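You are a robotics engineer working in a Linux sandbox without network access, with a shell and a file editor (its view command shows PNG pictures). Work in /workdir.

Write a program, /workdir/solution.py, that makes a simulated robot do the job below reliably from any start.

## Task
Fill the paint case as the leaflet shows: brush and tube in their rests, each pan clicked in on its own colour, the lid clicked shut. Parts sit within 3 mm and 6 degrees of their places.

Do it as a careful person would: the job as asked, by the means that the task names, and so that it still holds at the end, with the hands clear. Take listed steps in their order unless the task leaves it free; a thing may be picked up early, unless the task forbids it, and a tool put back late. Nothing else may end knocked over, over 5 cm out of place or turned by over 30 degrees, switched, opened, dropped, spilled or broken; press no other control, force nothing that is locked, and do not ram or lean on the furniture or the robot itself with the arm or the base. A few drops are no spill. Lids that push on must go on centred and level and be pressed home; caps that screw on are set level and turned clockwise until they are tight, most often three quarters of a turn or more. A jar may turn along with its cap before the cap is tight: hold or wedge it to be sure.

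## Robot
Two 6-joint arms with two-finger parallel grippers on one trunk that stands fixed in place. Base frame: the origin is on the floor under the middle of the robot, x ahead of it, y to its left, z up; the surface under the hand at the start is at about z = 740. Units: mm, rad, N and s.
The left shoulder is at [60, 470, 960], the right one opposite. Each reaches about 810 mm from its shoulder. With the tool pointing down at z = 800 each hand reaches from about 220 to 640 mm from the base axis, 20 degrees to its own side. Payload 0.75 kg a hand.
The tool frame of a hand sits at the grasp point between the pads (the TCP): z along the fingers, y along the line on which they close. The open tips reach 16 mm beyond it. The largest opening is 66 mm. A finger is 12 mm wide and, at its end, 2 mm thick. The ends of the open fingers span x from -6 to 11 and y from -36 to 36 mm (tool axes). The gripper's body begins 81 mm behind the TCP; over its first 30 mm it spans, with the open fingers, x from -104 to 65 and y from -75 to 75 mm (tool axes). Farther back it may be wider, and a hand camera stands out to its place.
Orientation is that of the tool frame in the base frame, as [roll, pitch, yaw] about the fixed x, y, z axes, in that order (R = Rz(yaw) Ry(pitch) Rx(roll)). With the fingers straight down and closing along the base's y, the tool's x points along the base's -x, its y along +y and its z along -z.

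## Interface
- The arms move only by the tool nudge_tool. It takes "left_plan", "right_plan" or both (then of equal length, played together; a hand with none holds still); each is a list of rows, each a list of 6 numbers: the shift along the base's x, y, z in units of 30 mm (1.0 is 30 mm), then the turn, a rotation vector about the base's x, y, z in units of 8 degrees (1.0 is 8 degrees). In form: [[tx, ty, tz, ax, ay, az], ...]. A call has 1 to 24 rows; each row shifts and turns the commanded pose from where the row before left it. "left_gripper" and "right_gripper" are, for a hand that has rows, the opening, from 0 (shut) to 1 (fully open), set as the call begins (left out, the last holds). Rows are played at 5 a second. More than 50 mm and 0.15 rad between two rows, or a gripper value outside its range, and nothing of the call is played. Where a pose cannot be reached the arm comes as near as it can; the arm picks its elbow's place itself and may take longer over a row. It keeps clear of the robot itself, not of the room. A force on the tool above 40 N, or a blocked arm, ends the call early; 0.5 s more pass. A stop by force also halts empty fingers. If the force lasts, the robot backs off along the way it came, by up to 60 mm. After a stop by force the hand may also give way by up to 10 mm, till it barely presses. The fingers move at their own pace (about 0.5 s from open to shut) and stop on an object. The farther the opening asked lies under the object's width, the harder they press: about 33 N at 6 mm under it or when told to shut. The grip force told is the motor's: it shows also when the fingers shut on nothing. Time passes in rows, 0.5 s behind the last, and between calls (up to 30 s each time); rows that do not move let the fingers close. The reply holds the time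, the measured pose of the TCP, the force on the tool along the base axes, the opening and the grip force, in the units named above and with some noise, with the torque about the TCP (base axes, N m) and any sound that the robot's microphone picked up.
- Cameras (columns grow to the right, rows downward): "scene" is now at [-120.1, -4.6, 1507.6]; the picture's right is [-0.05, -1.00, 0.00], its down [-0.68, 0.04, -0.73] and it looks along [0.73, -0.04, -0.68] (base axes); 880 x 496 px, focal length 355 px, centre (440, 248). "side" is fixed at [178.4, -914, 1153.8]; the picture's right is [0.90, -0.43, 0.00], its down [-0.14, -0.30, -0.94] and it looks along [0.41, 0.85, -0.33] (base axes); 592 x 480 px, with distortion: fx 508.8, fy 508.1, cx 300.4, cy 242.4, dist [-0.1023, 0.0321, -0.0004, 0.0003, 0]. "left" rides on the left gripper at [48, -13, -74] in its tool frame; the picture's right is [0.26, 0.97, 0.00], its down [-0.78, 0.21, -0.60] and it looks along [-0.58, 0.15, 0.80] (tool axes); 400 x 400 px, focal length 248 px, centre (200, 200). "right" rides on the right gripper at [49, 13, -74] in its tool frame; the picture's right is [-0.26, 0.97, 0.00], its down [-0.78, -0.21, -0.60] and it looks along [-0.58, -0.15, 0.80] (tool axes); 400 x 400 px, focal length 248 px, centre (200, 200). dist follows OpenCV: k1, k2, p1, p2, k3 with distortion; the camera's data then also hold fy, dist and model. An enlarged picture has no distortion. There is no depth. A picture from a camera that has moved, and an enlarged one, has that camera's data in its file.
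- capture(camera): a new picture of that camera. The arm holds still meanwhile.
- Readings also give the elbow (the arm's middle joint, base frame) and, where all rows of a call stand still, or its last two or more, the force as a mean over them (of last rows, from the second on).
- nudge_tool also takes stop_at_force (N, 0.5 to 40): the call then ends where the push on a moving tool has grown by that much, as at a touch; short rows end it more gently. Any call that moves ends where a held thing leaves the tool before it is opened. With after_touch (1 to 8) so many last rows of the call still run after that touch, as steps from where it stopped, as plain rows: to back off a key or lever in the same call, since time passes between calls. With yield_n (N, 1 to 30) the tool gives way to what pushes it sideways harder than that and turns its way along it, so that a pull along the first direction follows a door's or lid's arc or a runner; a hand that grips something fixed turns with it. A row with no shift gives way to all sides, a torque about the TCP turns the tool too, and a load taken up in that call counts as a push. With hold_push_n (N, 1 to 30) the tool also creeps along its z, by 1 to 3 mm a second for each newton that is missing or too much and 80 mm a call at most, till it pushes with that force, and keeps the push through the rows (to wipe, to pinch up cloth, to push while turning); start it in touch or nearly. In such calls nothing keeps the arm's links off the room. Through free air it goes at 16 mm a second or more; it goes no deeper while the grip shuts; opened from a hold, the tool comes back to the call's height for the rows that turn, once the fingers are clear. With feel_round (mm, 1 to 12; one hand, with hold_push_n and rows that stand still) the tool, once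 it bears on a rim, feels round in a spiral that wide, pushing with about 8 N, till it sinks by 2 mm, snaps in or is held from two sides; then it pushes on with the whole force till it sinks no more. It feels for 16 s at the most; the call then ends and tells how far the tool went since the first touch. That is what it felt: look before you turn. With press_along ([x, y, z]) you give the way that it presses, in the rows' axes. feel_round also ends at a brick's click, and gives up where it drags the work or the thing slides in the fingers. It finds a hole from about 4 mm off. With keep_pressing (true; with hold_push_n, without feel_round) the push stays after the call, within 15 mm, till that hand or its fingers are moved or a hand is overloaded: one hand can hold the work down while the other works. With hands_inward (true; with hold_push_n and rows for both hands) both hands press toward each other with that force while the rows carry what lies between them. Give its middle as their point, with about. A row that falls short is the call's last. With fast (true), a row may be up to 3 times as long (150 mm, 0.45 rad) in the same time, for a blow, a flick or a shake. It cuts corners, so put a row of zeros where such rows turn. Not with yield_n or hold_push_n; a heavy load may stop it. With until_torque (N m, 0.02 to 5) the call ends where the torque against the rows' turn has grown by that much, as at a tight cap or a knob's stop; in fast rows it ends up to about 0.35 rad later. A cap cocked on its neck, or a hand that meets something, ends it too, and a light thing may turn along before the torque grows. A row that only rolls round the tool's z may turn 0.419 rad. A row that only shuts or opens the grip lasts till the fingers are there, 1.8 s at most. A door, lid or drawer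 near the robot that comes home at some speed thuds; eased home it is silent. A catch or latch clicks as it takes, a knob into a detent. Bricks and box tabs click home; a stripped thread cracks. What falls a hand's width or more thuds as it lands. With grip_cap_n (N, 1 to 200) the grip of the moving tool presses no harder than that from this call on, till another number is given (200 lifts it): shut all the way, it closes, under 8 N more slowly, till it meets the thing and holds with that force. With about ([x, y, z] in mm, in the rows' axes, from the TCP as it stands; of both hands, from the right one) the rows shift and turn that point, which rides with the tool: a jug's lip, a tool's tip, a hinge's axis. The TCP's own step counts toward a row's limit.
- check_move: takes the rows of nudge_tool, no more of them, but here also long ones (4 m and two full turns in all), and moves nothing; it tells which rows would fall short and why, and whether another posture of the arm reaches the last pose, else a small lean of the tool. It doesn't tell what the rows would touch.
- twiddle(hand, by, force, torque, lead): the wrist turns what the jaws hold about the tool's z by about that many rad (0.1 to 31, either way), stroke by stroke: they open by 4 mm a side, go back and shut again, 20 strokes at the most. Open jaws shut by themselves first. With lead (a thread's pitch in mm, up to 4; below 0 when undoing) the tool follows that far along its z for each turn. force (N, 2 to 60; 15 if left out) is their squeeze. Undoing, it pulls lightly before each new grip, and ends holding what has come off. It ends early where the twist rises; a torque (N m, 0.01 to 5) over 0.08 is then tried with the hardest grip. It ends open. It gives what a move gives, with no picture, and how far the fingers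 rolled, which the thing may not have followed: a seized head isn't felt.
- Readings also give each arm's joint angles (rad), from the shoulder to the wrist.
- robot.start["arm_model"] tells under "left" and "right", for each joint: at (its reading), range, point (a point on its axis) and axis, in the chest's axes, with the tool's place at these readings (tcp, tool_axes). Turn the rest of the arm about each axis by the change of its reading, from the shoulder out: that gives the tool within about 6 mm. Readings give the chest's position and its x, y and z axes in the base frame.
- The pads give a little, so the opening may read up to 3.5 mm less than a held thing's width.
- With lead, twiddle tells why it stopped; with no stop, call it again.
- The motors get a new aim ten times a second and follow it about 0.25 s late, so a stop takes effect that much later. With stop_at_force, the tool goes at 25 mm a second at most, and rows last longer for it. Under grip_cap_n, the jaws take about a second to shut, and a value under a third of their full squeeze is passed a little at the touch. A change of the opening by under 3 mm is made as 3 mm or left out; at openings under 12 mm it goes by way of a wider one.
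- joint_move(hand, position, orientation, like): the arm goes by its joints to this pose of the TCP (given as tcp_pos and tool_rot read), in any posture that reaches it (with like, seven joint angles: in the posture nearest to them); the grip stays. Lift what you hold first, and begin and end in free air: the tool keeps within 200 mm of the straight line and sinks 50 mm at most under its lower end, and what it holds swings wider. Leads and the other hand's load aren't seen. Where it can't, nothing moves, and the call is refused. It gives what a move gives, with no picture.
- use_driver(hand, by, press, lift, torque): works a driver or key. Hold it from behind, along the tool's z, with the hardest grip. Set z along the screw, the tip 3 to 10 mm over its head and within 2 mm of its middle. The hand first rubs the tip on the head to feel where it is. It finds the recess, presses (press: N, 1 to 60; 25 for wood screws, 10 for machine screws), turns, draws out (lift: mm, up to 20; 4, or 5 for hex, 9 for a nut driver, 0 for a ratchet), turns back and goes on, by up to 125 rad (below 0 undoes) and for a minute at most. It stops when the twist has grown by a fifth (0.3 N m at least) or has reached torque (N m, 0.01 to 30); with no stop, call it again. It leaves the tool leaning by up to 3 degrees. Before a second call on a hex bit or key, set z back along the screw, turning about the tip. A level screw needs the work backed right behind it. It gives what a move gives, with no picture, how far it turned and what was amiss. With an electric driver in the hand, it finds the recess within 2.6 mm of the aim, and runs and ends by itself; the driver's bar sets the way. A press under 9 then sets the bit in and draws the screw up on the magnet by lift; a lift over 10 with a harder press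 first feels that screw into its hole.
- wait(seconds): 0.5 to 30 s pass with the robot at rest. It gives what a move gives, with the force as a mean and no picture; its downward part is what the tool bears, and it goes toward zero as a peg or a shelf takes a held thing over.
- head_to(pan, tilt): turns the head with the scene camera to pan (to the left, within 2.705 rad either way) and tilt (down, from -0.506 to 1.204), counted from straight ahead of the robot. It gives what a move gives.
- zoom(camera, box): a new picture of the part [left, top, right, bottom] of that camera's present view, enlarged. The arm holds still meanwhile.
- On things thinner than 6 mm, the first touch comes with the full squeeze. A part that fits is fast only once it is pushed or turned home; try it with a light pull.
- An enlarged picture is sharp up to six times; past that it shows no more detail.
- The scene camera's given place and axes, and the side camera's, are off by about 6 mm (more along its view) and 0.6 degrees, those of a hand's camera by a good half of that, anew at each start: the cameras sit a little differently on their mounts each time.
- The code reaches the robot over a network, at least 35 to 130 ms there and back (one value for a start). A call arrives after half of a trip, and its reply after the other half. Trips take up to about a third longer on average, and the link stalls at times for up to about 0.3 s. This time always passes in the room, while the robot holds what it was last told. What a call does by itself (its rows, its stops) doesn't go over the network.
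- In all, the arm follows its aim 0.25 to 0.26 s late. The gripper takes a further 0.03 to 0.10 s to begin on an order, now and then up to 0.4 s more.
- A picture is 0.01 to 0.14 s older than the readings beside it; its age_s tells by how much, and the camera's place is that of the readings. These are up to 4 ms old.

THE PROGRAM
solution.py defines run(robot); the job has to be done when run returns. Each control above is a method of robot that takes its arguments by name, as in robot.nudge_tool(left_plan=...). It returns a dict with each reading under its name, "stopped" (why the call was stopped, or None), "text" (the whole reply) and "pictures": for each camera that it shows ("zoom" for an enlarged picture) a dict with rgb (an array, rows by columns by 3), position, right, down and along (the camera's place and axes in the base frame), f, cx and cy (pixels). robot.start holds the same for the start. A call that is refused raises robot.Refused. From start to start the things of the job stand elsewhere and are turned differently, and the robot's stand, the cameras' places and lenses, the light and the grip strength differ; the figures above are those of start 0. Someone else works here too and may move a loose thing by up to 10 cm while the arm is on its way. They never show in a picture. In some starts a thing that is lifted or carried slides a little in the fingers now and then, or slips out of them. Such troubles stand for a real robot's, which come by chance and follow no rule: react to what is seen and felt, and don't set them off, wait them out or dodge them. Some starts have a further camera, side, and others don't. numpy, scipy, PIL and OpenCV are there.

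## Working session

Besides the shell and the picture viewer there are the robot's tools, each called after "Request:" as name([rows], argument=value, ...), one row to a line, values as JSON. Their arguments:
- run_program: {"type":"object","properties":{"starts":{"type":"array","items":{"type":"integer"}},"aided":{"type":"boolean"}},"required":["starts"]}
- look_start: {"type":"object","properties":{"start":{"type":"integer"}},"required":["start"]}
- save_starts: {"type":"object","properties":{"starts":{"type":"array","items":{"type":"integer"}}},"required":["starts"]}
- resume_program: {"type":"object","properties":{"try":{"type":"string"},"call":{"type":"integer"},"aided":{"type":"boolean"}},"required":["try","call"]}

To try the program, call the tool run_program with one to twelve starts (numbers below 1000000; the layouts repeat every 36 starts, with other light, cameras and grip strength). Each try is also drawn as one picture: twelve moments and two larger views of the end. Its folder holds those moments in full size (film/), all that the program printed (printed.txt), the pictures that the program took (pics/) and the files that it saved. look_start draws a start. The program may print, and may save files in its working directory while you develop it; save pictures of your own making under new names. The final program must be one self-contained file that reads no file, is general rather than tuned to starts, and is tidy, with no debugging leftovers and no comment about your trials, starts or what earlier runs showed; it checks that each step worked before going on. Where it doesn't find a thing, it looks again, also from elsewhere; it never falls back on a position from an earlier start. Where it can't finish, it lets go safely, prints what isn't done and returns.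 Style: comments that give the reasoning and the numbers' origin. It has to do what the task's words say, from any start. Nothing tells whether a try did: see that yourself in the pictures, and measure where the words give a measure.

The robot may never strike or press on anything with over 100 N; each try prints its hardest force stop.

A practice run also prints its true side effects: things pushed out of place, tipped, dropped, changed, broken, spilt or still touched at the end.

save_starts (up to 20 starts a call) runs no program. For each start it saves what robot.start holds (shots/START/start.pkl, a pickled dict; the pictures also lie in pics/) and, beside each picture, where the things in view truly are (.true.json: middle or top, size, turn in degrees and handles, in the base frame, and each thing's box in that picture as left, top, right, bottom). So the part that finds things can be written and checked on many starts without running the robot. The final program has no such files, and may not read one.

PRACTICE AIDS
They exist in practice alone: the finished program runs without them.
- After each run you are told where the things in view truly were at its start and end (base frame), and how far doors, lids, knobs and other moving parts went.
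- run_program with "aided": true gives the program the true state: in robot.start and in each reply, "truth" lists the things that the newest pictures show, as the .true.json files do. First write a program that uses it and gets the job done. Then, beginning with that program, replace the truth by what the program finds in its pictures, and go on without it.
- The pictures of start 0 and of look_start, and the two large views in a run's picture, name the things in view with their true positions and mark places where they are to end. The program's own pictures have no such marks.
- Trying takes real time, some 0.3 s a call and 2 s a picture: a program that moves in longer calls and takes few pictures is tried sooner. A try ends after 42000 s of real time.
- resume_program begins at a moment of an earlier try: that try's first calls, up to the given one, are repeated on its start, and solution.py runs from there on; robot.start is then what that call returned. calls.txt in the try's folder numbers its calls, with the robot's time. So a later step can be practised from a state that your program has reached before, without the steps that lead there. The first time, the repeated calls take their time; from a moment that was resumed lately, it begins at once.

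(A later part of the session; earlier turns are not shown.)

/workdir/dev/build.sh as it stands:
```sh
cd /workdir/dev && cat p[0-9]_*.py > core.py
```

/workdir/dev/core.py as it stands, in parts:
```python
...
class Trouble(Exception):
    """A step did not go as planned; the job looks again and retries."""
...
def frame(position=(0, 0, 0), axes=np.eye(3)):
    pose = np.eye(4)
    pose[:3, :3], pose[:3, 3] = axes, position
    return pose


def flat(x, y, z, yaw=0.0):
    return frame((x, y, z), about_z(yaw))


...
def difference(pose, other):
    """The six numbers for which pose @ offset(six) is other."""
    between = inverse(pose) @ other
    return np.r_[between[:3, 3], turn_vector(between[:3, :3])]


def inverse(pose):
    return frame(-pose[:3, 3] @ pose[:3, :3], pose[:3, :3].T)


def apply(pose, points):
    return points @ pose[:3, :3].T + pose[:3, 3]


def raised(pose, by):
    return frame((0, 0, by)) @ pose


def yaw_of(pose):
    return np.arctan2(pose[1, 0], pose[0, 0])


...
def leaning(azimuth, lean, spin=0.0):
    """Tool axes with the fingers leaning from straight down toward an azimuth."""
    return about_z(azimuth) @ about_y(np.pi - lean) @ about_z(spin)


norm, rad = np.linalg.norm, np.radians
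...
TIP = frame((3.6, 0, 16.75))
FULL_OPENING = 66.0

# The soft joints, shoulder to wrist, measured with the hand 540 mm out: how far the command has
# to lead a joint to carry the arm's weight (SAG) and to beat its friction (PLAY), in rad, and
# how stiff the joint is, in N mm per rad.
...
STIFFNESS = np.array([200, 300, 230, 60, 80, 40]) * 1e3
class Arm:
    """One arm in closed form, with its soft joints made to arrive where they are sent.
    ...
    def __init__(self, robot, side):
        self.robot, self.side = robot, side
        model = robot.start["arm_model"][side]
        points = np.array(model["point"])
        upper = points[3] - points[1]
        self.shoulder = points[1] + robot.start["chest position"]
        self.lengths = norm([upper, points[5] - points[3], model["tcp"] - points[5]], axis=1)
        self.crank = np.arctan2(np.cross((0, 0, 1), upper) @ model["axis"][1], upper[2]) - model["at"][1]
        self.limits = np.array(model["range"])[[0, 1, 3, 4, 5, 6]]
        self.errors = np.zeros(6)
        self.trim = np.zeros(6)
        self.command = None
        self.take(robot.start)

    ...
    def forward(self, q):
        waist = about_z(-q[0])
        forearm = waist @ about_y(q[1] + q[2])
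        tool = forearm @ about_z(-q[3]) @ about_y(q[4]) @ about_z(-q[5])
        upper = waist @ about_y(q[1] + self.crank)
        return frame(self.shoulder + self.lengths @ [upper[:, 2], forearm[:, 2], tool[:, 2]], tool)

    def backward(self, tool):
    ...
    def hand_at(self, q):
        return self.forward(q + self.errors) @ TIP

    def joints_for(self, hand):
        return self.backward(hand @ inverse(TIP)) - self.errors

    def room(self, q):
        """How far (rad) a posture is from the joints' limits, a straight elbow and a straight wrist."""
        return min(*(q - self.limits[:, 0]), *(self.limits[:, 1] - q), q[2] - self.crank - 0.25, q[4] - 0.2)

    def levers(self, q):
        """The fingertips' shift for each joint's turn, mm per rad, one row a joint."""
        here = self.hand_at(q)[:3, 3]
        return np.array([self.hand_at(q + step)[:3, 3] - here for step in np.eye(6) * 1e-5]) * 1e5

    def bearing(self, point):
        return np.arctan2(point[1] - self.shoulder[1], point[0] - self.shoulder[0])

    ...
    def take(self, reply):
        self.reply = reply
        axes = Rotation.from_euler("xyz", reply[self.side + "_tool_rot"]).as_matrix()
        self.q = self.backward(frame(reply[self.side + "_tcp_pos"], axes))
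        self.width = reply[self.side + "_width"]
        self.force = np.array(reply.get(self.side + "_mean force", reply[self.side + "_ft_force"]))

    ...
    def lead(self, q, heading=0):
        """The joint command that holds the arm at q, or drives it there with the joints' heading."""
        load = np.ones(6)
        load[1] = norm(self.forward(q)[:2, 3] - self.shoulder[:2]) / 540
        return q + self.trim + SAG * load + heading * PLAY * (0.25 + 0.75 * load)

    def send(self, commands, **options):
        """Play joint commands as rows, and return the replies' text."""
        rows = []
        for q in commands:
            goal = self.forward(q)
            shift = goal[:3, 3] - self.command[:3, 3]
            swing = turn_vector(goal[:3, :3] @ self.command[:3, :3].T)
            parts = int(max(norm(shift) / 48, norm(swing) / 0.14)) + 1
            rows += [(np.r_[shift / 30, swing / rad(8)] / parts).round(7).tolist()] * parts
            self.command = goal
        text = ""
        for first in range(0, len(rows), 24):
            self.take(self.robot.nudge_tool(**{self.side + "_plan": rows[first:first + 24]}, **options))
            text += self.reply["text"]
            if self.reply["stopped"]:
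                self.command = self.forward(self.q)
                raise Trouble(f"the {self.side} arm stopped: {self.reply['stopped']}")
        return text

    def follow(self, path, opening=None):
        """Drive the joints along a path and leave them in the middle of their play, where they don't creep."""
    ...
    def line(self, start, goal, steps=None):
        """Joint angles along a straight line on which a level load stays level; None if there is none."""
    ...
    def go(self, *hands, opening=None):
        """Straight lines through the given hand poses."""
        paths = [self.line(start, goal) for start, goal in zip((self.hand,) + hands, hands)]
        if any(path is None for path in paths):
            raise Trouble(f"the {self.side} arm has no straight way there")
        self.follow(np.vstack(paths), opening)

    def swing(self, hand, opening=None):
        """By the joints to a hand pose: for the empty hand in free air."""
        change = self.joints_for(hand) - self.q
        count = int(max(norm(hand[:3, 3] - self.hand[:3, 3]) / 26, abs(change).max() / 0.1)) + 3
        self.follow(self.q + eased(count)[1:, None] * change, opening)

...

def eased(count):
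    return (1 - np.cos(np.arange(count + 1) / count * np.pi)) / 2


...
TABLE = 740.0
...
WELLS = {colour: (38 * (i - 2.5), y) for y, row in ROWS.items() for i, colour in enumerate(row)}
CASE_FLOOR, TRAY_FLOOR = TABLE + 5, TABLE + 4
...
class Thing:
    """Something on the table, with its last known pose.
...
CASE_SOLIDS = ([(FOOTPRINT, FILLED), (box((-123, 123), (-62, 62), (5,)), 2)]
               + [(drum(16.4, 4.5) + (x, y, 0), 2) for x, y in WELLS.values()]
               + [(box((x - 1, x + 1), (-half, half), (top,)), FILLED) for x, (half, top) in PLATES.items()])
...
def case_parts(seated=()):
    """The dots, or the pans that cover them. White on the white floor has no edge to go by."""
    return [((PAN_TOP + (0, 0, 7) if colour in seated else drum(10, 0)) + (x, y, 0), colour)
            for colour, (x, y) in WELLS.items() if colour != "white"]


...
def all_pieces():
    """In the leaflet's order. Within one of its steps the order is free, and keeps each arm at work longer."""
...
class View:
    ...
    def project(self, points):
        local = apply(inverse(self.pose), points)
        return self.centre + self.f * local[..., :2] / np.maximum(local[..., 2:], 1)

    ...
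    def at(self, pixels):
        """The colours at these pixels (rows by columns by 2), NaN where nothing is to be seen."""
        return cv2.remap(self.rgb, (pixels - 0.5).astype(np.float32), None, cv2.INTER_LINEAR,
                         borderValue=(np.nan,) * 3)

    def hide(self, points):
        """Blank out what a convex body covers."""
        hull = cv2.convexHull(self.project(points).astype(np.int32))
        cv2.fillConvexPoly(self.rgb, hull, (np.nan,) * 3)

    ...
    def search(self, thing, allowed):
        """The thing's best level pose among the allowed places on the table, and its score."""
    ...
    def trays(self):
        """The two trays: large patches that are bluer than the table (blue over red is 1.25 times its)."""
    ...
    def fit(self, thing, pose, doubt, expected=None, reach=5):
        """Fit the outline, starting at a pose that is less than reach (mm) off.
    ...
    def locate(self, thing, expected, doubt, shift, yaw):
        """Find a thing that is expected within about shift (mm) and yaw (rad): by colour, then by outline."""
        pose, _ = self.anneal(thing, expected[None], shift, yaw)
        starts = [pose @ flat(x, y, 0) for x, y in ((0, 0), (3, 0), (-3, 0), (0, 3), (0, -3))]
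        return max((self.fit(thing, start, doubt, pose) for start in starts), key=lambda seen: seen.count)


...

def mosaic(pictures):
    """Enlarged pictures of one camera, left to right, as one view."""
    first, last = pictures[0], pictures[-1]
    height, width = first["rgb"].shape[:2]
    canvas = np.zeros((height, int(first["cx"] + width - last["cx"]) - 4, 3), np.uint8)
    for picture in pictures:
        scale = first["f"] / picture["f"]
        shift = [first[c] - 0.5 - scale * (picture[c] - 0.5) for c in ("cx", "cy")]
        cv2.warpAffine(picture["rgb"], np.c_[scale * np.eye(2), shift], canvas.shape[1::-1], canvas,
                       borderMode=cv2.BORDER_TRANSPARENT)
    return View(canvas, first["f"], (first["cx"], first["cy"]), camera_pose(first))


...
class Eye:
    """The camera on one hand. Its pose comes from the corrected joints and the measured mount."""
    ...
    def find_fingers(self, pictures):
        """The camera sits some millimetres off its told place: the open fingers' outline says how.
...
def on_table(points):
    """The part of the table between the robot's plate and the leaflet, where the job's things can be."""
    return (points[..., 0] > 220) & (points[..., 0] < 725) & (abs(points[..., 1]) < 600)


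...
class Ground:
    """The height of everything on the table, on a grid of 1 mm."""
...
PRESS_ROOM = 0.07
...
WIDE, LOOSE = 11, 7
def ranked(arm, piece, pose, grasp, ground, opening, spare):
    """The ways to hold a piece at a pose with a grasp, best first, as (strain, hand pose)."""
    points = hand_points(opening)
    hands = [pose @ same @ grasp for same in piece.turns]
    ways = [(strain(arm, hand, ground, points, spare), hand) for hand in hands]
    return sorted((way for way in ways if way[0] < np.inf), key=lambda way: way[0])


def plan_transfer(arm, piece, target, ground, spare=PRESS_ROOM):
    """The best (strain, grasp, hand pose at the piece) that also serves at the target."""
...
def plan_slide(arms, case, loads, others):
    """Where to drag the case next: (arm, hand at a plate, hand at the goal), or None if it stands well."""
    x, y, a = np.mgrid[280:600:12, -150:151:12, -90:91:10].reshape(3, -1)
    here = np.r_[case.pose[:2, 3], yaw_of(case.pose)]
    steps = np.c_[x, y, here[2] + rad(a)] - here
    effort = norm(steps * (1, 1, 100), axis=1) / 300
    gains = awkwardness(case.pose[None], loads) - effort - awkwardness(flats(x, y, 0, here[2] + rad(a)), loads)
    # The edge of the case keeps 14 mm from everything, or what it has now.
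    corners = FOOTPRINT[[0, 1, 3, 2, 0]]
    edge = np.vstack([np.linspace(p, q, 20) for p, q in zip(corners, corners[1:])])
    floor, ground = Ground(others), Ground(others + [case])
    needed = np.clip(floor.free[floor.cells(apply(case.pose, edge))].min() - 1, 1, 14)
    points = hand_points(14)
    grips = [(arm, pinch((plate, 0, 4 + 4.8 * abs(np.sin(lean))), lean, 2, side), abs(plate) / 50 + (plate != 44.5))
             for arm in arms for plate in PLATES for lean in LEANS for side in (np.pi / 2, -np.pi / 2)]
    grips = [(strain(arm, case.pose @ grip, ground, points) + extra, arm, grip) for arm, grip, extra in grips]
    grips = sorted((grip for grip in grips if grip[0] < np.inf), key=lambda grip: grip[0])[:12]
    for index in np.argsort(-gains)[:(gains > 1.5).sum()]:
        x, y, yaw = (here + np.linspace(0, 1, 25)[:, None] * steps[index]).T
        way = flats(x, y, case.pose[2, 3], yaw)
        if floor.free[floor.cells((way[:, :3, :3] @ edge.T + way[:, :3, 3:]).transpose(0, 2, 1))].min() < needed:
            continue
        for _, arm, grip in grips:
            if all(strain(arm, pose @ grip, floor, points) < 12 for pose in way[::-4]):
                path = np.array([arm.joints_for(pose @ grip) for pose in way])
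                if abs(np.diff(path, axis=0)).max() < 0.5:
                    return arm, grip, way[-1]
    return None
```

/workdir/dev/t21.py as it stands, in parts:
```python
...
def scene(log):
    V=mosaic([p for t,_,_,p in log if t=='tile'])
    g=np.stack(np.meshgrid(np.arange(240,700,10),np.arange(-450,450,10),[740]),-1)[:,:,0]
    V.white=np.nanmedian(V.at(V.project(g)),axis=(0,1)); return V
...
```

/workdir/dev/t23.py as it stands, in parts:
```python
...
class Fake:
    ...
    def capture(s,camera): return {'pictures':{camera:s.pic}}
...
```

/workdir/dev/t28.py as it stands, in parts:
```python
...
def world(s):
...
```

```bash
cd /workdir && python - <<'E'
p='dev/p1_arm.py'; s=open(p).read()
a=s.index('    def swing(self'); b=s.index('def eased')
s=s[:a]+'''    def settle(self, hand, within):
        """Correct what a move has left over, and return the distance that remains."""
        for _ in range(3):
            if norm(self.hand[:3, 3] - hand[:3, 3]) > within:
                self.follow([self.joints_for(hand)])
        return norm(self.hand[:3, 3] - hand[:3, 3])

    def swing(self, hand, opening=None):
        """Take the empty hand to a pose by the joints, up and over everything on the table."""
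        stops = [raised(pose, max(0, SAFE_HEIGHT - pose[2, 3])) for pose in (self.hand, hand)] + [hand]
        path = [self.q]
        for stop in stops:
            change = self.joints_for(stop) - path[-1]
            count = max(norm(stop[:3, 3] - self.hand_at(path[-1])[:3, 3]) / 26, abs(change).max() / 0.1)
            if count > 0.01:
                path += list(path[-1] + eased(int(count) + 3)[1:, None] * change)
        self.follow(path, opening)
        self.parked = False

    def grip(self, opening, force=200):
        """Move the fingers alone."""
        self.send([self.aim] * 3, **{self.side + "_gripper": opening / FULL_OPENING}, grip_cap_n=force)

    def pushing(self, hand, force):
        """The command that presses straight down at a hand pose: each joint's torque over its stiffness."""
        q = self.joints_for(hand)
        give = self.levers(q) @ (0, 0, -force) / STIFFNESS
        return self.lead(q, np.tanh(give / 0.01)) + give

    def park(self):
        """Out of the scene camera's view. This is an absolute move, so the command is known after it."""
        if self.parked:
            return
        if self.command is not None:
            self.swing(raised(self.hand, max(0, 900 - self.hand[2, 3])))
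        side = np.sign(self.shoulder[1])
        tool = frame((250, 450 * side, 1020), leaning(0, 0))
        self.aim = self.backward(tool)
        like = np.insert(self.aim * (side, 1, 1, side, 1, side), 2, 0)
        self.take(self.robot.joint_move(hand=self.side, position=tool[:3, 3].tolist(),
                                        orientation=[np.pi, 0, np.pi], like=like.tolist()))
        self.command, self.parked = tool, True


'''+s[b:]
s=s.replace("        self.command = None\n","        self.command, self.aim, self.parked = None, None, False\n")
s=s.replace("            self.command = goal\n","            self.command, self.aim = goal, q\n")
s=s.replace("                self.command = self.forward(self.q)\n","                self.command, self.aim = self.forward(self.q), self.q\n")
s=s.replace("FULL_OPENING = 66.0\n","FULL_OPENING = 66.0\n# The fingertips travel at this height, well over the lid's handle at 781.\nSAFE_HEIGHT = 830.0\n")
open(p,'w').write(s)
p='dev/p4_plan.py'; s=open(p).read()
s=s.replace("(arm, hand at a plate, hand at the goal)","(arm, grip in the case's frame, goal)")
open(p,'w').write(s)
E
cat > dev/p5_job.py <<'E'


# ---------------------------------------------------------------- the job

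# How far the six numbers of a pose may be off: for a thing lying level at a known height, for one
# whose height only the calibrated arm tells, and for one that has been between the fingers a while.
LEVEL = (10, 10, 0.1, 0.001, 0.001, 0.2)
LYING = (10, 10, 1.0, 0.004, 0.004, 0.2)
HELD = (3, 0.5, 2, 0.01, 0.03, 0.01)

# Loads travel this far above where they lay: over the other things, and little height to fall from.
LIFT = 32.0


def backed(hand, by):
    return hand @ frame((0, 0, -by))


class Job:
    def __init__(self, robot):
        self.robot = robot
        self.arms = [Arm(robot, side) for side in ("left", "right")]
        self.eyes = {arm: Eye(arm) for arm in self.arms}
        self.case = Thing("case", case_parts(), CASE_FLOOR, CASE_SOLIDS)
        self.pieces = all_pieces()
        self.trays = []
        self.scene, self.boxes, self.scene_error = None, None, np.eye(4)
        self.sightings, self.places = [], []

    def things(self):
        return self.trays + self.pieces + [self.case]

    def use(self, arm):
        """One arm works at a time, the other waits out of its way."""
        for other in self.arms:
            if other is not arm:
                other.park()

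    def look(self, arm):
        return self.eyes[arm].look(self.scene)

    # -- finding things

    def survey(self):
        """Look at the whole table, in two enlarged halves, and find the case and all that is loose."""
        self.use(None)
        if self.boxes is None:
            self.robot.head_to(pan=0, tilt=0.8)
            view = mosaic([self.robot.capture(camera="scene")["pictures"]["scene"]])
            bottom, top = view.project(np.array([(215, 0, TABLE), (790, 0, TABLE + 40)]))[:, 1]
            width = (bottom - top) * 880 / 496
            self.boxes = [[int(left), int(top), int(left + width), int(bottom)]
                          for left in (view.centre[0] - width + 4, view.centre[0] - 4)]
        self.scene = scene = mosaic([self.robot.zoom(camera="scene", box=box)["pictures"]["zoom"]
                                     for box in self.boxes])
        scene.pose = self.scene_error @ scene.pose
        spots = np.stack(np.mgrid[240:700:10, -450:450:10, TABLE:TABLE + 1], -1)[:, :, 0]
        scene.white = np.nanmedian(scene.at(scene.project(spots)), axis=(0, 1))
        self.trays = scene.trays()
        self.case.pose = self.spot(self.case, on_table)
        if self.case.pose is None:
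            raise Trouble("the case is not to be seen")

        def outside(points):
            return on_table(points) & (abs(apply(inverse(self.case.pose), points)[:, :2]) > (128, 67)).any(1)

        for piece in self.pieces:
            piece.pose = self.case.pose @ piece.seat if piece.seated else self.spot(piece, outside)

    def spot(self, thing, allowed):
        pose, score = self.scene.search(thing, allowed)
        seen = self.scene.fit(thing, pose, LEVEL)
        return seen.pose if score > 0.3 and seen.share > 0.45 else None

    def calibrate(self):
        """Both hands look at the case from several sides, which shows their joints' errors."""
        by_scene = inverse(self.scene_error) @ self.case.pose
        self.places.append((*by_scene[:2, 3], yaw_of(by_scene)))
        for arm in self.arms:
            self.use(arm)
            for distance, lean, spin, aside in (200, 5, 0, 0), (150, 25, 60, 15), (170, 15, -60, -15):
                arm.swing(self.viewpoint(arm, distance, lean, spin, aside))
                view = self.look(arm)
                pose, _ = view.search(self.case, lambda points: norm(points - self.case.pose[:3, 3], axis=1) < 190)
                seen = view.fit(self.case, pose, (30, 30, 15, 0.1, 0.1, 0.1), reach=8)
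                if seen.share < 0.7 or seen.count < 60:
                    raise Trouble("a hand's camera does not find the case")
                self.sightings.append((self.eyes[arm], arm.q, len(self.places) - 1,
                                       seen._replace(pose=inverse(view.pose) @ seen.pose)))
                fitted, worst = calibrate(list(self.eyes.values()), self.sightings, self.places)
                self.case.pose = fitted[-1]
        self.shift_loose(self.case.pose @ inverse(self.scene_error @ by_scene))
        self.scene_error = self.case.pose @ inverse(by_scene)

    def viewpoint(self, arm, distance, lean, spin, aside):
        """A hand pose that shows the case above the fingers; it leans more where reach is short."""
        middle = self.case.pose[:3, 3]
        for more in range(0, 50, 3):
            axes = leaning(arm.bearing(middle) + rad(aside), rad(lean + more), rad(spin))
            hand = frame(middle, axes) @ frame((0.2 * distance - 25, 0, -distance - more))
            if arm.room(arm.joints_for(hand)) > 0.05 and hand[2, 3] > SAFE_HEIGHT:
                return hand
        raise Trouble("the case is too far away to look at")

    def shift_loose(self, change):
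        for thing in self.trays + self.pieces:
            if thing.pose is not None and not getattr(thing, "seated", False):
                thing.pose = change @ thing.pose

    def track_case(self, view):
        seen = view.locate(self.case, self.case.pose, LYING, 4, 0.02)
        if seen.share < 0.5 or seen.count < 25:
            raise Trouble("the case is not where it was")
        self.case.pose = seen.pose
        for piece in self.pieces:
            if piece.seated:
                piece.pose = seen.pose @ piece.seat

    # -- the case

    def loads(self):
        return [(min(self.arms, key=lambda arm: norm(arm.shoulder - piece.pose[:3, 3])), piece)
                for piece in self.pieces if not piece.seated and piece.pose is not None]

    def bring_case(self):
        """Drag the case by one of its plates to where both arms reach all its wells."""
        for _ in range(3):
            plan = plan_slide(self.arms, self.case, self.loads(),
                              self.trays + [piece for piece in self.pieces if not piece.seated])
            if plan is None:
                return
            arm, grip, goal = plan
            self.use(arm)
            arm.swing(backed(self.case.pose @ grip, 50), FULL_OPENING)
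            self.track_case(self.look(arm))
            self.approach(arm, self.case.pose @ grip, 14)
            arm.grip(0)
            if not 0.8 < arm.width < 6:
                raise Trouble("the fingers missed the case's plate")
            start = self.case.pose
            steps = int(max(norm(goal[:3, 3] - start[:3, 3]) / 10, abs(difference(start, goal)[5]) / 0.05)) + 4
            arm.follow([arm.joints_for(frame(t * (goal[:3, 3] - start[:3, 3])) @ start
                                       @ flat(0, 0, 1, t * difference(start, goal)[5]) @ grip)
                        for t in eased(steps)])
            self.case.pose = goal
            self.let_go(arm, 14)
            self.track_case(self.look(arm))

    # -- pieces

    def approach(self, arm, hand, opening):
        """Come in along the fingers, with a stop short of the thing to take out the last error."""
        arm.go(backed(hand, 16), opening=opening)
        arm.settle(backed(hand, 16), 1.2)
        arm.go(hand)
        if arm.settle(hand, 1.0) > 3:
            raise Trouble("something is in the fingers' way")

    def let_go(self, arm, opening):
        arm.grip(opening)
        arm.go(backed(arm.hand, 50))

    def pick(self, arm, piece, target):
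        """Look at the piece from near, and grip it. Returns its pose in the hand."""
        _, grasp, hand = plan_transfer(arm, piece, target, Ground(self.things(), piece))
        arm.swing(backed(hand, 50), piece.width + 30)
        seen = self.look(arm).locate(piece, piece.pose, LYING[:2] + (2,) + LYING[3:], 8, 0.05)
        if seen.share < 0.5:
            raise Trouble(f"the {piece.name} is not where it was")
        self.shift_loose(frame(seen.pose[:3, 3] - piece.pose[:3, 3]) @ flat(0, 0, piece.pose[2, 3] - seen.pose[2, 3]))
        piece.pose = flat(*seen.pose[:3, 3], yaw_of(seen.pose if piece.name not in WELLS else piece.pose))
        _, grasp, hand = plan_transfer(arm, piece, target, Ground(self.things(), piece))
        self.approach(arm, hand, piece.width + WIDE)
        arm.grip(0, 14 if piece.name in ("tube", "brush") else 200)
        if abs(arm.width - piece.width + 1.5) > 3:
            raise Trouble(f"the fingers missed the {piece.name}")
        miss = apply(inverse(arm.hand), hand[:3, 3]) * (1, 0, 1)
        return frame(miss) @ inverse(grasp)

    def carry(self, arm, piece, held, target):
        """Take the piece over its target. Returns the turn of the piece that the arm has chosen."""
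        up = raised(arm.hand, LIFT)
        for _, hand in ranked(arm, piece, target, inverse(held), Ground(self.things(), piece),
                              piece.width + LOOSE, PRESS_ROOM):
            if arm.line(up, raised(hand, LIFT - 6)) is not None:
                arm.go(up, raised(hand, LIFT - 6))
                return inverse(target) @ hand @ held
        raise Trouble(f"there is no way to carry the {piece.name}")

    def put_in(self, piece):
        ground = Ground(self.things(), piece)
        arm = min(self.arms, key=lambda arm: plan_transfer(arm, piece, self.case.pose @ piece.seat, ground)[0])
        self.use(arm)
        held = self.pick(arm, piece, self.case.pose @ piece.seat)
        same = self.carry(arm, piece, held, self.case.pose @ piece.seat)
        view = self.look(arm)
        seen = view.locate(piece, arm.hand @ held, HELD, 1.5, 0.005)
        held = inverse(arm.hand) @ seen.pose
        for corners, _ in piece.parts:
            view.hide(apply(seen.pose, corners))
        self.track_case(view)
        hand = self.case.pose @ piece.seat @ same @ inverse(held)
        arm.go(raised(hand, 8))
        arm.settle(raised(hand, 8), 0.5)
        self.seat(arm, piece, hand)
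        piece.seated, piece.pose = True, self.case.pose @ piece.seat
        self.case.parts = case_parts([piece.name for piece in self.pieces if piece.seated])
        self.let_go(arm, piece.width + LOOSE)

    def seat(self, arm, piece, hand):
        arm.go(hand)
        if piece.name in ("tube", "brush"):
            return
        for force in 4, 8, 12, 16, 20, 25, 30:
            if "click" in arm.send([arm.pushing(hand, force)] * 2):
                break
        arm.follow([arm.q])

    def run(self):
        self.survey()
        for arm, eye in self.eyes.items():
            eye.find_fingers([self.robot.start["pictures"][arm.side],
                              self.robot.capture(camera=arm.side)["pictures"][arm.side]])
        self.calibrate()
        self.bring_case()
        self.survey()
        self.calibrate()
        for piece in self.pieces:
            self.put_in(piece)
        self.use(None)


def run(robot):
    Job(robot).run()
E
cat > dev/harness.py <<'E'
"""Dev only: logs what the job does without touching its code."""
import sys,time,pickle,traceback,os,re
sys.path.insert(0,'/workdir/dev')
import core
from core import *
np.set_printoptions(precision=1,suppress=True,linewidth=200)
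NAMES={'tube':'paint tube','brush':'short brush','lid':'case lid','case':'paint case'}
LOG=open('log.txt','w'); S={'truth':{},'n':0,'t':0,'k':0,'job':None,'brief':[]}
def log(*a): print(S['n'],*a,file=LOG,flush=True)
def brief(*a): S['brief'].append(' '.join(map(str,a))); log('##',*a)
def truth(name): return S['truth'].get(NAMES.get(name,name+' paint pan'))
class Spy:
    def __init__(s,r): s._r=r; s.start=r.start; s.Refused=r.Refused
    def __getattr__(s,k):
        def f(**kw):
            S['n']+=1; o=getattr(s._r,k)(**kw); S['t']=o.get('time_s',S['t'])
            if o.get('truth'): S['truth']={t['name']:t for t in o['truth']}
            snd=[l for l in o['text'].split('\n') if re.search('sound|click|thud|heard|short|felt|left the',l,re.I)]
            if (snd and k!='check_move') or o.get('stopped'): log('   REPLY',k,o.get('stopped'),snd)
            if o.get('stopped') or any('thud' in l for l in snd): brief('STOP',S['n'],o.get('stopped'),snd)
            return o
        return f
def draw(im,V,t,pose,z,col):
    for c,_ in t.parts: cv2.polylines(im,[(cv2.convexHull(V.project(apply(pose,c)).astype(np.float32))*z*16-8).astype(np.int32)],True,col,1,cv2.LINE_AA,4)
def hook(cls,name,after=None,before=None):
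    f=getattr(cls,name)
    def g(*a,**k):
        if before: before(*a,**k)
        r=f(*a,**k)
        if after: after(r,*a,**k)
        return r
    setattr(cls,name,g)
def located(r,V,t,exp,doubt,*a,**k):
    tr=truth(t.name); d=difference(exp,r.pose)
    log(' locate',t.name,f'share {r.share:.2f} n {r.count} moved',d[:3],np.degrees(d[3:]),'sd',np.sqrt(np.diag(r.covariance))[:3],'at',r.pose[:3,3],'true',tr and (tr['centre'],tr['yaw'],tr['tilt']))
    z=2 if V.rgb.shape[1]<500 else 1
    im=cv2.resize(np.nan_to_num(V.rgb,nan=128)[...,::-1].astype(np.uint8),None,fx=z,fy=z); draw(im,V,t,r.pose,z,(255,0,255)); os.makedirs('ov',exist_ok=True); cv2.imwrite(f"ov/{S['n']:03d}_{t.name}.jpg",im)
def install():
    hook(View,'locate',located)
    hook(Arm,'settle',lambda r,A,h,w:log(' settle',A.side,f'{r:.1f}',A.hand[:3,3]-h[:3,3],'F',A.force,'lean',round(np.degrees(np.arccos(-h[2,2]))),'at',h[:3,3]))
    hook(Arm,'grip',lambda r,A,o,*a,**k:log(' grip',A.side,o,'->',A.width,A.reply[A.side+'_grip_force'],'F',A.force))
    hook(core,'calibrate',lambda r,E,*a:log(' calib',round(r[1],1),[e.arm.errors*1e3 for e in E],r[0][-1][:2,3],(truth('case') or {}).get('centre')))
    hook(core,'plan_slide',lambda r,*a:log(' slide',r and (r[0].side,r[1][:3,3],r[2][:3,3],round(np.degrees(yaw_of(r[2]))))))
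    hook(Job,'put_in',before=lambda J,p:log('== put_in',p.name,'t',S['t']))
    hook(Job,'survey',lambda r,J:log('== survey',{t.name:None if t.pose is None else t.pose[:2,3].round().astype(int).tolist() for t in J.things()}))
    f=Trouble.__init__
    def ti(s,m): Exception.__init__(s,m); brief('TROUBLE',S['n'],m)
    Trouble.__init__=ti
def main(robot,body=None):
    install(); t0=time.time(); R=Spy(robot)
    try:
        S['job']=J=Job(R); (body or Job.run)(J)
    except Exception: log(traceback.format_exc()); brief('EXC',traceback.format_exc()[-300:])
    print(*S['brief'][:14],f"calls {S['n']} sim {S['t']:.0f}s real {time.time()-t0:.0f}s",sep='\n')
E
cat > solution.py <<'E'
import sys; sys.path.insert(0,'/workdir/dev')
from harness import *
def seat(J,arm,piece,hand):
    arm.go(hand); log('  down',arm.hand[:3,3]-hand[:3,3],arm.force)
    if piece.name in ("tube", "brush"): return
    for force in 4, 8, 12, 16, 20, 25, 30:
        t=arm.send([arm.pushing(hand, force)] * 2); log('  push',force,arm.hand[:3,3]-hand[:3,3],arm.force,arm.width)
        if 'click' in t: break
    arm.follow([arm.q]); log('  relax',arm.hand[:3,3]-hand[:3,3],arm.force); J.look(arm); log('  true',truth(piece.name),truth('case'),(J.case.pose@piece.seat)[:3,3])
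Job.seat=seat
def run(robot): main(robot)
E
sh dev/build.sh
```

```text
(no output)
```

Request:
run_program(starts=[7], aided=true)

```text
start 7: the program ran to its end; ended at 735 s after 464 calls; force stops 0; side effects: none; picture: runs/018_start7/film.png
truly, at the start (base frame, mm): paint case middle [475.0, 60.0, 747.0], turned -173.0 degrees; short brush middle [638.0, 401.0, 754.0], turned -87.0 degrees; paint tube middle [454.0, 254.0, 751.0], turned 46.0 degrees; teal paint pan middle [437.0, 421.0, 751.0], turned 93.0 degrees; red paint pan middle [471.0, 376.0, 751.0], turned -75.0 degrees; black paint pan middle [570.0, 272.0, 751.0], turned 25.0 degrees; yellow paint pan middle [502.0, 424.0, 751.0], turned 93.0 degrees; purple paint pan middle [523.0, 359.0, 751.0], turned -155.0 degrees; white paint pan middle [516.0, 298.0, 751.0], turned -165.0 degrees; green paint pan middle [567.0, 427.0, 751.0], turned 93.0 degrees; pink paint pan middle [600.0, 341.0, 751.0], turned 93.0 degrees; blue paint pan middle [447.0, -156.0, 751.0], turned 84.0 degrees; brown paint pan middle [513.0, -162.0, 751.0], turned 84.0 degrees; orange paint pan middle [567.0, -199.0, 751.0], turned -171.0 degrees; grey paint pan middle [644.0, -175.0, 751.0], turned 84.0 degrees; case lid middle [532.0, -302.0, 762.0], turned -6.0 degrees
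truly, at the end (base frame, mm): paint case middle [389.0, 9.0, 747.0], turned -143.0 degrees; short brush middle [420.0, 32.0, 755.0], turned -143.0 degrees; paint tube middle [322.0, -43.0, 755.0], turned -143.0 degrees; teal paint pan middle [443.0, 95.0, 753.0], turned -6.0 degrees; red paint pan middle [426.0, -9.0, 753.0], turned -77.0 degrees; black paint pan middle [352.0, 26.0, 755.0], turned -58.0 degrees; yellow paint pan middle [487.0, 38.0, 753.0], turned 26.0 degrees; purple paint pan middle [366.0, -55.0, 753.0], turned -58.0 degrees; white paint pan middle [292.0, -21.0, 755.0], turned 111.0 degrees; green paint pan middle [413.0, 72.0, 753.0], turned 87.0 degrees; pink paint pan middle [396.0, -32.0, 753.0], turned 17.0 degrees; blue paint pan middle [335.0, -78.0, 753.0], turned 101.0 degrees; brown paint pan middle [382.0, 49.0, 753.0], turned 103.0 degrees; orange paint pan middle [456.0, 15.0, 753.0], turned -138.0 degrees; grey paint pan middle [322.0, 3.0, 753.0], turned 133.0 degrees; case lid middle [389.0, 9.0, 765.0], turned 37.0 degrees
TROUBLE 464 the right arm has no straight way there
EXC ^^^^^^^^^^^^^
  File "/workdir/dev/core.py", line 981, in let_go
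    arm.go(backed(arm.hand, 50))
    ~~~~~~^^^^^^^^^^^^^^^^^^^^^^
  File "/workdir/dev/core.py", line 232, in go
    raise Trouble(f"the {self.side} arm has no straight way there")
core.Trouble: the right arm has no straight way there

calls 464 sim 736s real 742s
```

```bash
cd /workdir/runs/018_start7 && wc -l log.txt && cut -c1-230 log.txt | head -120
```

```text
330 log.txt
6 == survey {'tray': [527, 349], 'tube': [444, 254], 'brush': [629, 399], 'red': [464, 376], 'yellow': [495, 423], 'orange': [553, -196], 'blue': [435, -153], 'purple': [515, 358], 'pink': [590, 340], 'green': [559, 426], 'teal': 
10  calib 0.2 [array([-2.3, -0.4,  2.9, 26. ,  3.8, 20.9]), array([-0.,  0.,  0., -0., -0., -0.])] [471.5  57.6] [475.0, 60.0, 747.0]
12  calib 0.2 [array([-1. , -0.4,  3.5, 27.8,  1.1, 25.4]), array([ 0., -0., -0., -0.,  0., -0.])] [471.2  56.1] [475.0, 60.0, 747.0]
14  calib 0.5 [array([-0.6, -0.1,  2.9, 27.2,  0.1, 27.8]), array([-0., -0., -0., -0.,  0., -0.])] [471.1  55.8] [475.0, 60.0, 747.0]
18  calib 0.5 [array([-6.8, -0.2,  3. , 27.1,  0.1, 27.5]), array([  2.7,  -2.8,   3.3,  -2.7,  14.2, -14.8])] [473.7  58.5] [475.0, 60.0, 747.0]
20  calib 0.5 [array([-5.5, -0.2,  3.1, 27.1,  0.2, 26. ]), array([ -0.4,   0.1,  -3.5,   2.2,  20.4, -20.4])] [473.1  58. ] [475.0, 60.0, 747.0]
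22  calib 0.7 [array([-6.8, -0.4,  3.3, 27. ,  0.4, 24.4]), array([ -0.3,   2. ,  -6.1,   2.5,  20.1, -21.4])] [473.6  58.6] [475.0, 60.0, 747.0]
22  slide ('left', array([44.5,  0. ,  2. ]), array([388.,   6., 745.]), -143)
27  locate case share 0.99 n 191 moved [-0.6  0.1 -0.1] [-0.  -0.   0.1] sd [0.1 0.1 0.2] at [474.1  58.6 744.9] true ([475.0, 60.0, 747.0], -173.0, 0)
31  settle left 1.9 [ 0.7 -1.2  1.3] F [ 3.4 -4.3 -0.3] lean 0 at [430.   53.2 763. ]
33  settle left 0.9 [0.5 0.6 0.5] F [ 0.6 -0.6 -0.3] lean 0 at [430.   53.2 747. ]
34  grip left 0 -> 2.3 32.7 F [ 0.7 -1.2  0.1]
36  grip left 14 -> 14.4 0.1 F [ 3.  -4.8 -1.3]
38  locate case share 1.00 n 190 moved [-1.8  1.  -0.1] [ 0.  -0.1  0.3] sd [0.1 0.1 0.1] at [390.    6.2 744.9] true ([391.0, 8.0, 747.0], -143.0, 0)
38  slide None
42 == survey {'tray': [536, 346], 'tube': [452, 251], 'brush': [638, 397], 'red': [472, 373], 'yellow': [503, 421], 'orange': [562, -199], 'blue': [444, -156], 'purple': [523, 355], 'pink': [599, 337], 'green': [567, 423], 'teal':
44  calib 0.7 [array([-6.6, -0.8,  3.8, 26.9,  0.6, 24.6]), array([ -0.6,   1.8,  -5.9,   2.5,  20.1, -21.7])] [389.5   5.9] [391.0, 8.0, 747.0]
46  calib 0.8 [array([-6.5, -0.4,  3.2, 27. ,  0.5, 25. ]), array([ -0.2,   1.6,  -5.6,   2.4,  20.3, -20.8])] [389.6   5.7] [391.0, 8.0, 747.0]
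48  calib 0.8 [array([-6.7,  0.4,  2.1, 27. ,  1. , 24.4]), array([  0.1,   1.7,  -5.8,   2.5,  20.2, -21.2])] [389.7   5.6] [391.0, 8.0, 747.0]
52  calib 0.7 [array([-6.9,  0.6,  1.8, 27. ,  0.9, 24. ]), array([  0.3,   2.2,  -6.6,   2.5,  20.5, -21. ])] [389.8   5.6] [391.0, 8.0, 747.0]
54  calib 0.8 [array([-7. ,  0.7,  1.6, 27.1,  1. , 23.3]), array([ -0.5,   1.6,  -5.2,   4. ,  19.4, -22.8])] [389.9   5.5] [391.0, 8.0, 747.0]
56  calib 0.7 [array([-7.7,  0.5,  1.8, 27. ,  1.1, 22.1]), array([ -0.7,   2.6,  -7. ,   3.9,  19.5, -23.1])] [390.2   5.9] [391.0, 8.0, 747.0]
56 == put_in tube t 107.0
60  locate tube share 0.71 n 78 moved [ 1.5  1.9 -2.6] [0.  0.  0.2] sd [0.3 0.1 0.6] at [452.3 252.8 750.1] true ([454.0, 254.0, 751.0], 46.0, 0)
64  settle left 0.6 [-0.4 -0.3 -0.4] F [ 3.  -0.9 -1.7] lean 0 at [452.3 252.8 763.1]
66  settle left 0.5 [-0.5 -0.1 -0.2] F [ 2.5 -1.2 -1.3] lean 0 at [452.3 252.8 747.1]
67  grip left 0 -> 12.9 11.5 F [ 2.1 -1.2 -0.5]
70  locate tube share 0.48 n 61 moved [ 1.1 -0.1  0.3] [-0.  -0.6  0.4] sd [0.1 0.1 0.3] at [322.2 -43.2 781.9] true ([324.0, -42.0, 783.0], -143.0, 1)
70  locate case share 0.92 n 95 moved [ 0.4 -0.7  0.3] [-0.   0.1  0.1] sd [0.1 0.1 0.3] at [389.5   6.2 745.3] true ([391.0, 8.0, 747.0], -143.0, 0)
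73  settle left 0.3 [ 0.2 -0.2 -0.1] F [ 2.4 -6.8 -0.8] lean 1 at [324.2 -43.3 759.8]
74   down [ 1.5 -2.   3.8] [ 0.9 -2.2 -0.3]
75  grip left 21 -> 21.1 0.0 F [-1.1  2.7 -0.2]
76 == put_in brush t 152.6
79  locate brush share 0.97 n 105 moved [-0.8  0.8 -0.2] [-0.  -0.  -0.3] sd [0.2 0.1 0.7] at [638.5 399.1 754.2] true ([638.0, 401.0, 754.0], -87.0, 0)
83  settle left 1.7 [ 0.6 -0.2  1.5] F [-1.1  0.  -1.3] lean 0 at [638.5 399.1 767.2]
85  settle left 0.5 [ 0.2 -0.   0.5] F [ 5.6 -0.1 -0.7] lean 0 at [638.5 399.1 751.2]
86  grip left 0 -> 9.0 18.3 F [ 6.4 -1.  -0.4]
89  locate brush share 0.81 n 87 moved [-0.9  0.2 -1.5] [-0.   3.2  0.7] sd [0.1 0.1 0.6] at [421.5  27.2 781.5] true ([422.0, 30.0, 783.0], -143.0, 0)
89  locate case share 0.98 n 156 moved [-0.5  1.4 -0.6] [-0.  0. -0.] sd [0.1 0.1 0.2] at [390.7   5.4 744.7] true ([391.0, 8.0, 747.0], -143.0, 0)
93  settle left 2.6 [-0.2  1.  -2.4] F [-1.1  2.2 -0.9] lean 3 at [421.2  28.7 759.6]
94   down [ 0.7 -0.8  3.7] [-2.8  3.4 -1.2]
95  grip left 17 -> 16.8 0.0 F [-3.4  4.  -0.3]
96 == put_in red t 190.0
99  locate red share 0.98 n 84 moved [-0.3  2.8 -1. ] [ 0.  -0.  -9.1] sd [0.1 0.3 0.5] at [470.4 375.  750.2] true ([471.0, 376.0, 751.0], -75.0, 0)
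103  settle left 1.3 [-1.2 -0.2 -0.4] F [ 0.5 -0.1 -0.9] lean 15 at [467.2 375.6 765.9]
107  settle left 1.4 [-0.7 -0.9 -0.7] F [ 2.5 -0.8 -0.9] lean 15 at [471.2 374.9 750.5]
108  grip left 0 -> 28.5 33.4 F [ 1.9 -0.9  0.1]
111  locate red share 0.81 n 69 moved [ 0.3  0.3 -0.5] [ 0.2 -2.   0.1] sd [0.3 0.1 0.3] at [428.6  -9.3 775. ] true ([430.0, -9.0, 777.0], -77.0, 0)
111  locate case share 0.99 n 124 moved [-0.2 -1.9  0.2] [ 0.1 -0.1 -0. ] sd [0.1 0.1 0.1] at [389.7   7.  744.9] true ([391.0, 8.0, 747.0], -143.0, 0)
115  settle left 1.2 [ 0.3 -0.8  0.8] F [ 1.7 -2.9 -0.8] lean 13 at [426.9 -10.7 760.1]
116   down [0.2 0.8 1.2] [ 0.3 -0.7 -0.2]
117   push 4 [-0.1  1.1  0.5] [-0.5  0.8  6. ] 28.5
118   push 8 [-0.2  1.1  0.1] [-2.5  3.3 11.9] 28.5
119   push 12 [-0.2  1.1  0. ] [ 2.1 -2.8 15.8] 28.5
120    REPLY nudge_tool None ['heard: snap']
120   push 16 [-0.4  1.  -1.1] [ 2.3 -5.3 18.3] 28.5
121   push 20 [-0.4  1.1 -1.1] [ 5.1 -6.9 22.5] 28.5
122   push 25 [-0.5  1.1 -1.1] [ 5.6 -5.8 25.4] 28.5
123   push 30 [-0.5  1.2 -1.3] [ 3.9 -4.9 28.2] 28.5
124   relax [-0.6  1.1 -1.2] [ 0.3 -1.   1.4]
125   true {'name': 'red paint pan', 'centre': [427.0, -8.0, 753.0], 'size': [30.0, 30.0, 14.0], 'yaw': -77.0, 'tilt': 0, 'foot_top_z': [746.0, 761.0]} {'name': 'paint case', 'centre': [390.0, 9.0, 748.0], 'size': [256.0, 134.0, 1
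126  grip left 37 -> 37.4 0.1 F [ 0.4 -1.1 -0.7]
127 == put_in yellow t 236.8
130  locate yellow share 0.90 n 76 moved [ 0.3  0.3 -1.2] [ 0.   0.  -1.2] sd [0.2 0.3 0.5] at [501.2 422.5 750. ] true ([502.0, 424.0, 751.0], 93.0, 0)
133  settle left 1.0 [-0.1 -0.7 -0.8] F [ 0.7 -0.3 -0.2] lean 15 at [498.  422.8 765.7]
135  settle left 1.0 [-0.9 -0.3 -0. ] F [-1.5  0.2  0. ] lean 15 at [502.1 422.4 750.2]
136  grip left 0 -> 28.1 32.4 F [-0.1  0.5  0.1]
139  locate yellow share 0.77 n 65 moved [ 0.  -0.1  0.2] [ 0.1 -1.8 -0.1] sd [0.3 0.1 0.3] at [487.4  36.2 777.4] true ([488.0, 38.0, 779.0], 25.0, 0)
139  locate case share 0.98 n 96 moved [-0.6 -0.7  0. ] [-0.1  0.   0.3] sd [0.2 0.2 0.2] at [389.8   7.9 744.9] true ([390.0, 9.0, 747.0], -142.0, 0)
143  settle left 2.7 [ 0.4  0.7 -2.6] F [ 3.7 -3.2 -0.9] lean 13 at [487.4  36.2 760.1]
144   down [ 1.2 -1.3  4.4] [-4.   3.5 -0.2]
145   push 4 [-0.7 -0.1  0.2] [ 2.8 -3.3 10.4] 28.1
146   push 8 [-0.8 -0.   0.1] [-1.1  1.  13.4] 28.1
147   push 12 [-0.8  0.2 -0. ] [ 1.5 -1.3 15.6] 28.1
148    REPLY nudge_tool None ['heard: snap']
148   push 16 [-0.4  0.2 -0.9] [ 7.5 -7.7 18.6] 28.1
149   push 20 [-0.4  0.3 -0.9] [ 8.3 -7.4 23.7] 28.1
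150   push 25 [-0.4  0.3 -1.2] [ 8.3 -8.6 28.6] 28.1
151   push 30 [-0.6  0.5 -1.2] [ 4.8 -6.2 28.7] 28.1
152   relax [-0.7  0.3 -1.1] [ 2.  -1.   0.6]
153   true {'name': 'yellow paint pan', 'centre': [488.0, 38.0, 753.0], 'size': [30.0, 30.0, 14.0], 'yaw': 26.0, 'tilt': 0, 'foot_top_z': [746.0, 761.0]} {'name': 'paint case', 'centre': [391.0, 9.0, 747.0], 'size': [256.0, 134.0,
154  grip left 37 -> 37.1 0.1 F [ 2.8 -2.6 -0.4]
155 == put_in orange t 277.3
160  locate orange share 1.00 n 81 moved [ 0.4 -7.8  0.2] [ 0.   0.  -5.5] sd [0.3 0.3 0.6] at [ 565.9 -199.9  751.3] true ([567.0, -199.0, 751.0], -171.0, 0)
163  settle right 0.9 [ 0.1 -0.7 -0.5] F [1.8 0.1 0.3] lean 15 at [ 563.  -201.3  767. ]
164  settle right 0.1 [-0.  -0.1  0.1] F [ 0.5  0.7 -0.5] lean 15 at [ 566.8 -199.6  751.6]
165  grip right 0 -> 28.5 33.9 F [ 1.6  0.6 -0.1]
167  locate orange share 0.92 n 79 moved [ 0.   0.1 -0.3] [-0.1 -1.5 -0.5] sd [0.2 0.1 0.3] at [456.4  13.9 777.7] true ([457.0, 16.0, 779.0], -138.0, 0)
167  locate case share 0.96 n 126 moved [0.5 0.  0.1] [ 0.3 -0.2 -0.2] sd [0.1 0.1 0.2] at [389.4   7.6 744.9] true ([391.0, 9.0, 747.0], -142.0, 0)
169  settle right 0.3 [-0.3  0.1 -0.1] F [-1.5 -1.8  0.4] lean 13 at [457.1  14.  760.6]
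170   down [ 0.4 -0.2  2.8] [-3.9 -5.6  0.2]
171   push 4 [0.9 0.3 0.9] [ 2.6  3.5 11.1] 28.5
172   push 8 [0.6 0.1 0.8] [-1.7 -2.6 14.1] 28.5
173    REPLY nudge_tool None ['heard: snap']
173   push 12 [ 0.6 -0.3 -0.2] [-0.3 -1.2 15.4] 28.5
174   push 16 [ 0.6 -0.4 -0.2] [ 0.2 -0.7 17.3] 28.5
175   push 20 [ 0.7 -0.4 -0.3] [ 5.9  7.6 24.2] 28.5
176   push 25 [ 0.7 -0.5 -0.4] [ 6.5  8.3 27.3] 28.5
177   push 30 [ 0.1 -0.9 -1.7] [ 4.5  6.  29.7] 28.5
178   relax [-0.4 -0.7 -1.4] [-3.3 -3.3 -0.1]
179   true {'name': 'orange paint pan', 'centre': [458.0, 15.0, 753.0], 'size': [30.0, 30.0, 14.0], 'yaw': -138.0, 'tilt': 0, 'foot_top_z': [746.0, 761.0]} {'name': 'paint case', 'centre': [390.0, 9.0, 748.0], 'size': [256.0, 134.
180  grip right 37 -> 37.4 0.0 F [-4.  -4.8  0.2]
181 == put_in blue t 317.5
183  locate blue share 1.00 n 88 moved [ 0.1 -2.2  0.4] [-0.  -0.  -4.8] sd [0.1 0.2 0.5] at [ 445.7 -157.1  751.5] true ([447.0, -156.0, 751.0], 84.0, 0)
187  settle right 1.0 [ 1.  -0.2 -0.1] F [-0.1 -0.7  0. ] lean 8 at [ 444.3 -158.2  767. ]
188  settle right 0.2 [-0.  -0.1 -0.1] F [-1.5 -0.7  0.1] lean 8 at [ 446.  -156.8  751.1]
189  grip right 0 -> 28.5 33.0 F [-1.6 -1.2  0.2]
191  locate blue share 0.85 n 76 moved [-1.2 -0.4 -0.8] [-0.2 -1.3  0.7] sd [0.2 0.1 0.3] at [332.3 -80.1 774.6] true ([333.0, -78.0, 776.0], 102.0, 1)
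191  locate case share 0.98 n 119 moved [0.1 1.5 0.5] [ 0.   0.1 -0.1] sd [0.5 0.2 0.4] at [390.2   6.3 745.4] true ([390.0, 9.0, 747.0], -142.0, 0)
195  settle right 1.0 [-0.2  0.9  0.3] F [-0.3 -0.3 -0.4] lean 7 at [335.9 -79.1 761.2]
196   down [0.6 0.3 1.1] [-0.3  0.5 -0.3]
197   push 4 [0.8 0.3 0.4] [ 0.3 -0.7  5.3] 28.5
198   push 8 [ 0.9  0.4 -0. ] [ 1.5  2.  15. ] 28.5
199   push 12 [ 0.9  0.4 -0.1] [ 1.7  0.4 16.5] 28.5
200    REPLY nudge_tool None ['heard: snap']
200   push 16 [ 0.8 -0.  -0.6] [ 3.5  3.9 19.4] 28.5
201   push 20 [ 0.8 -0.1 -0.7] [ 4.8  5.2 23.4] 28.5
202   push 25 [ 0.8 -0.1 -0.7] [ 3.9  5.2 27.2] 28.5
203   push 30 [ 0.8 -0.2 -0.8] [ 4.8  7.8 27.7] 28.5
204   relax [ 0.5 -0.  -0.7] [-0.4  0.1  0.8]
```

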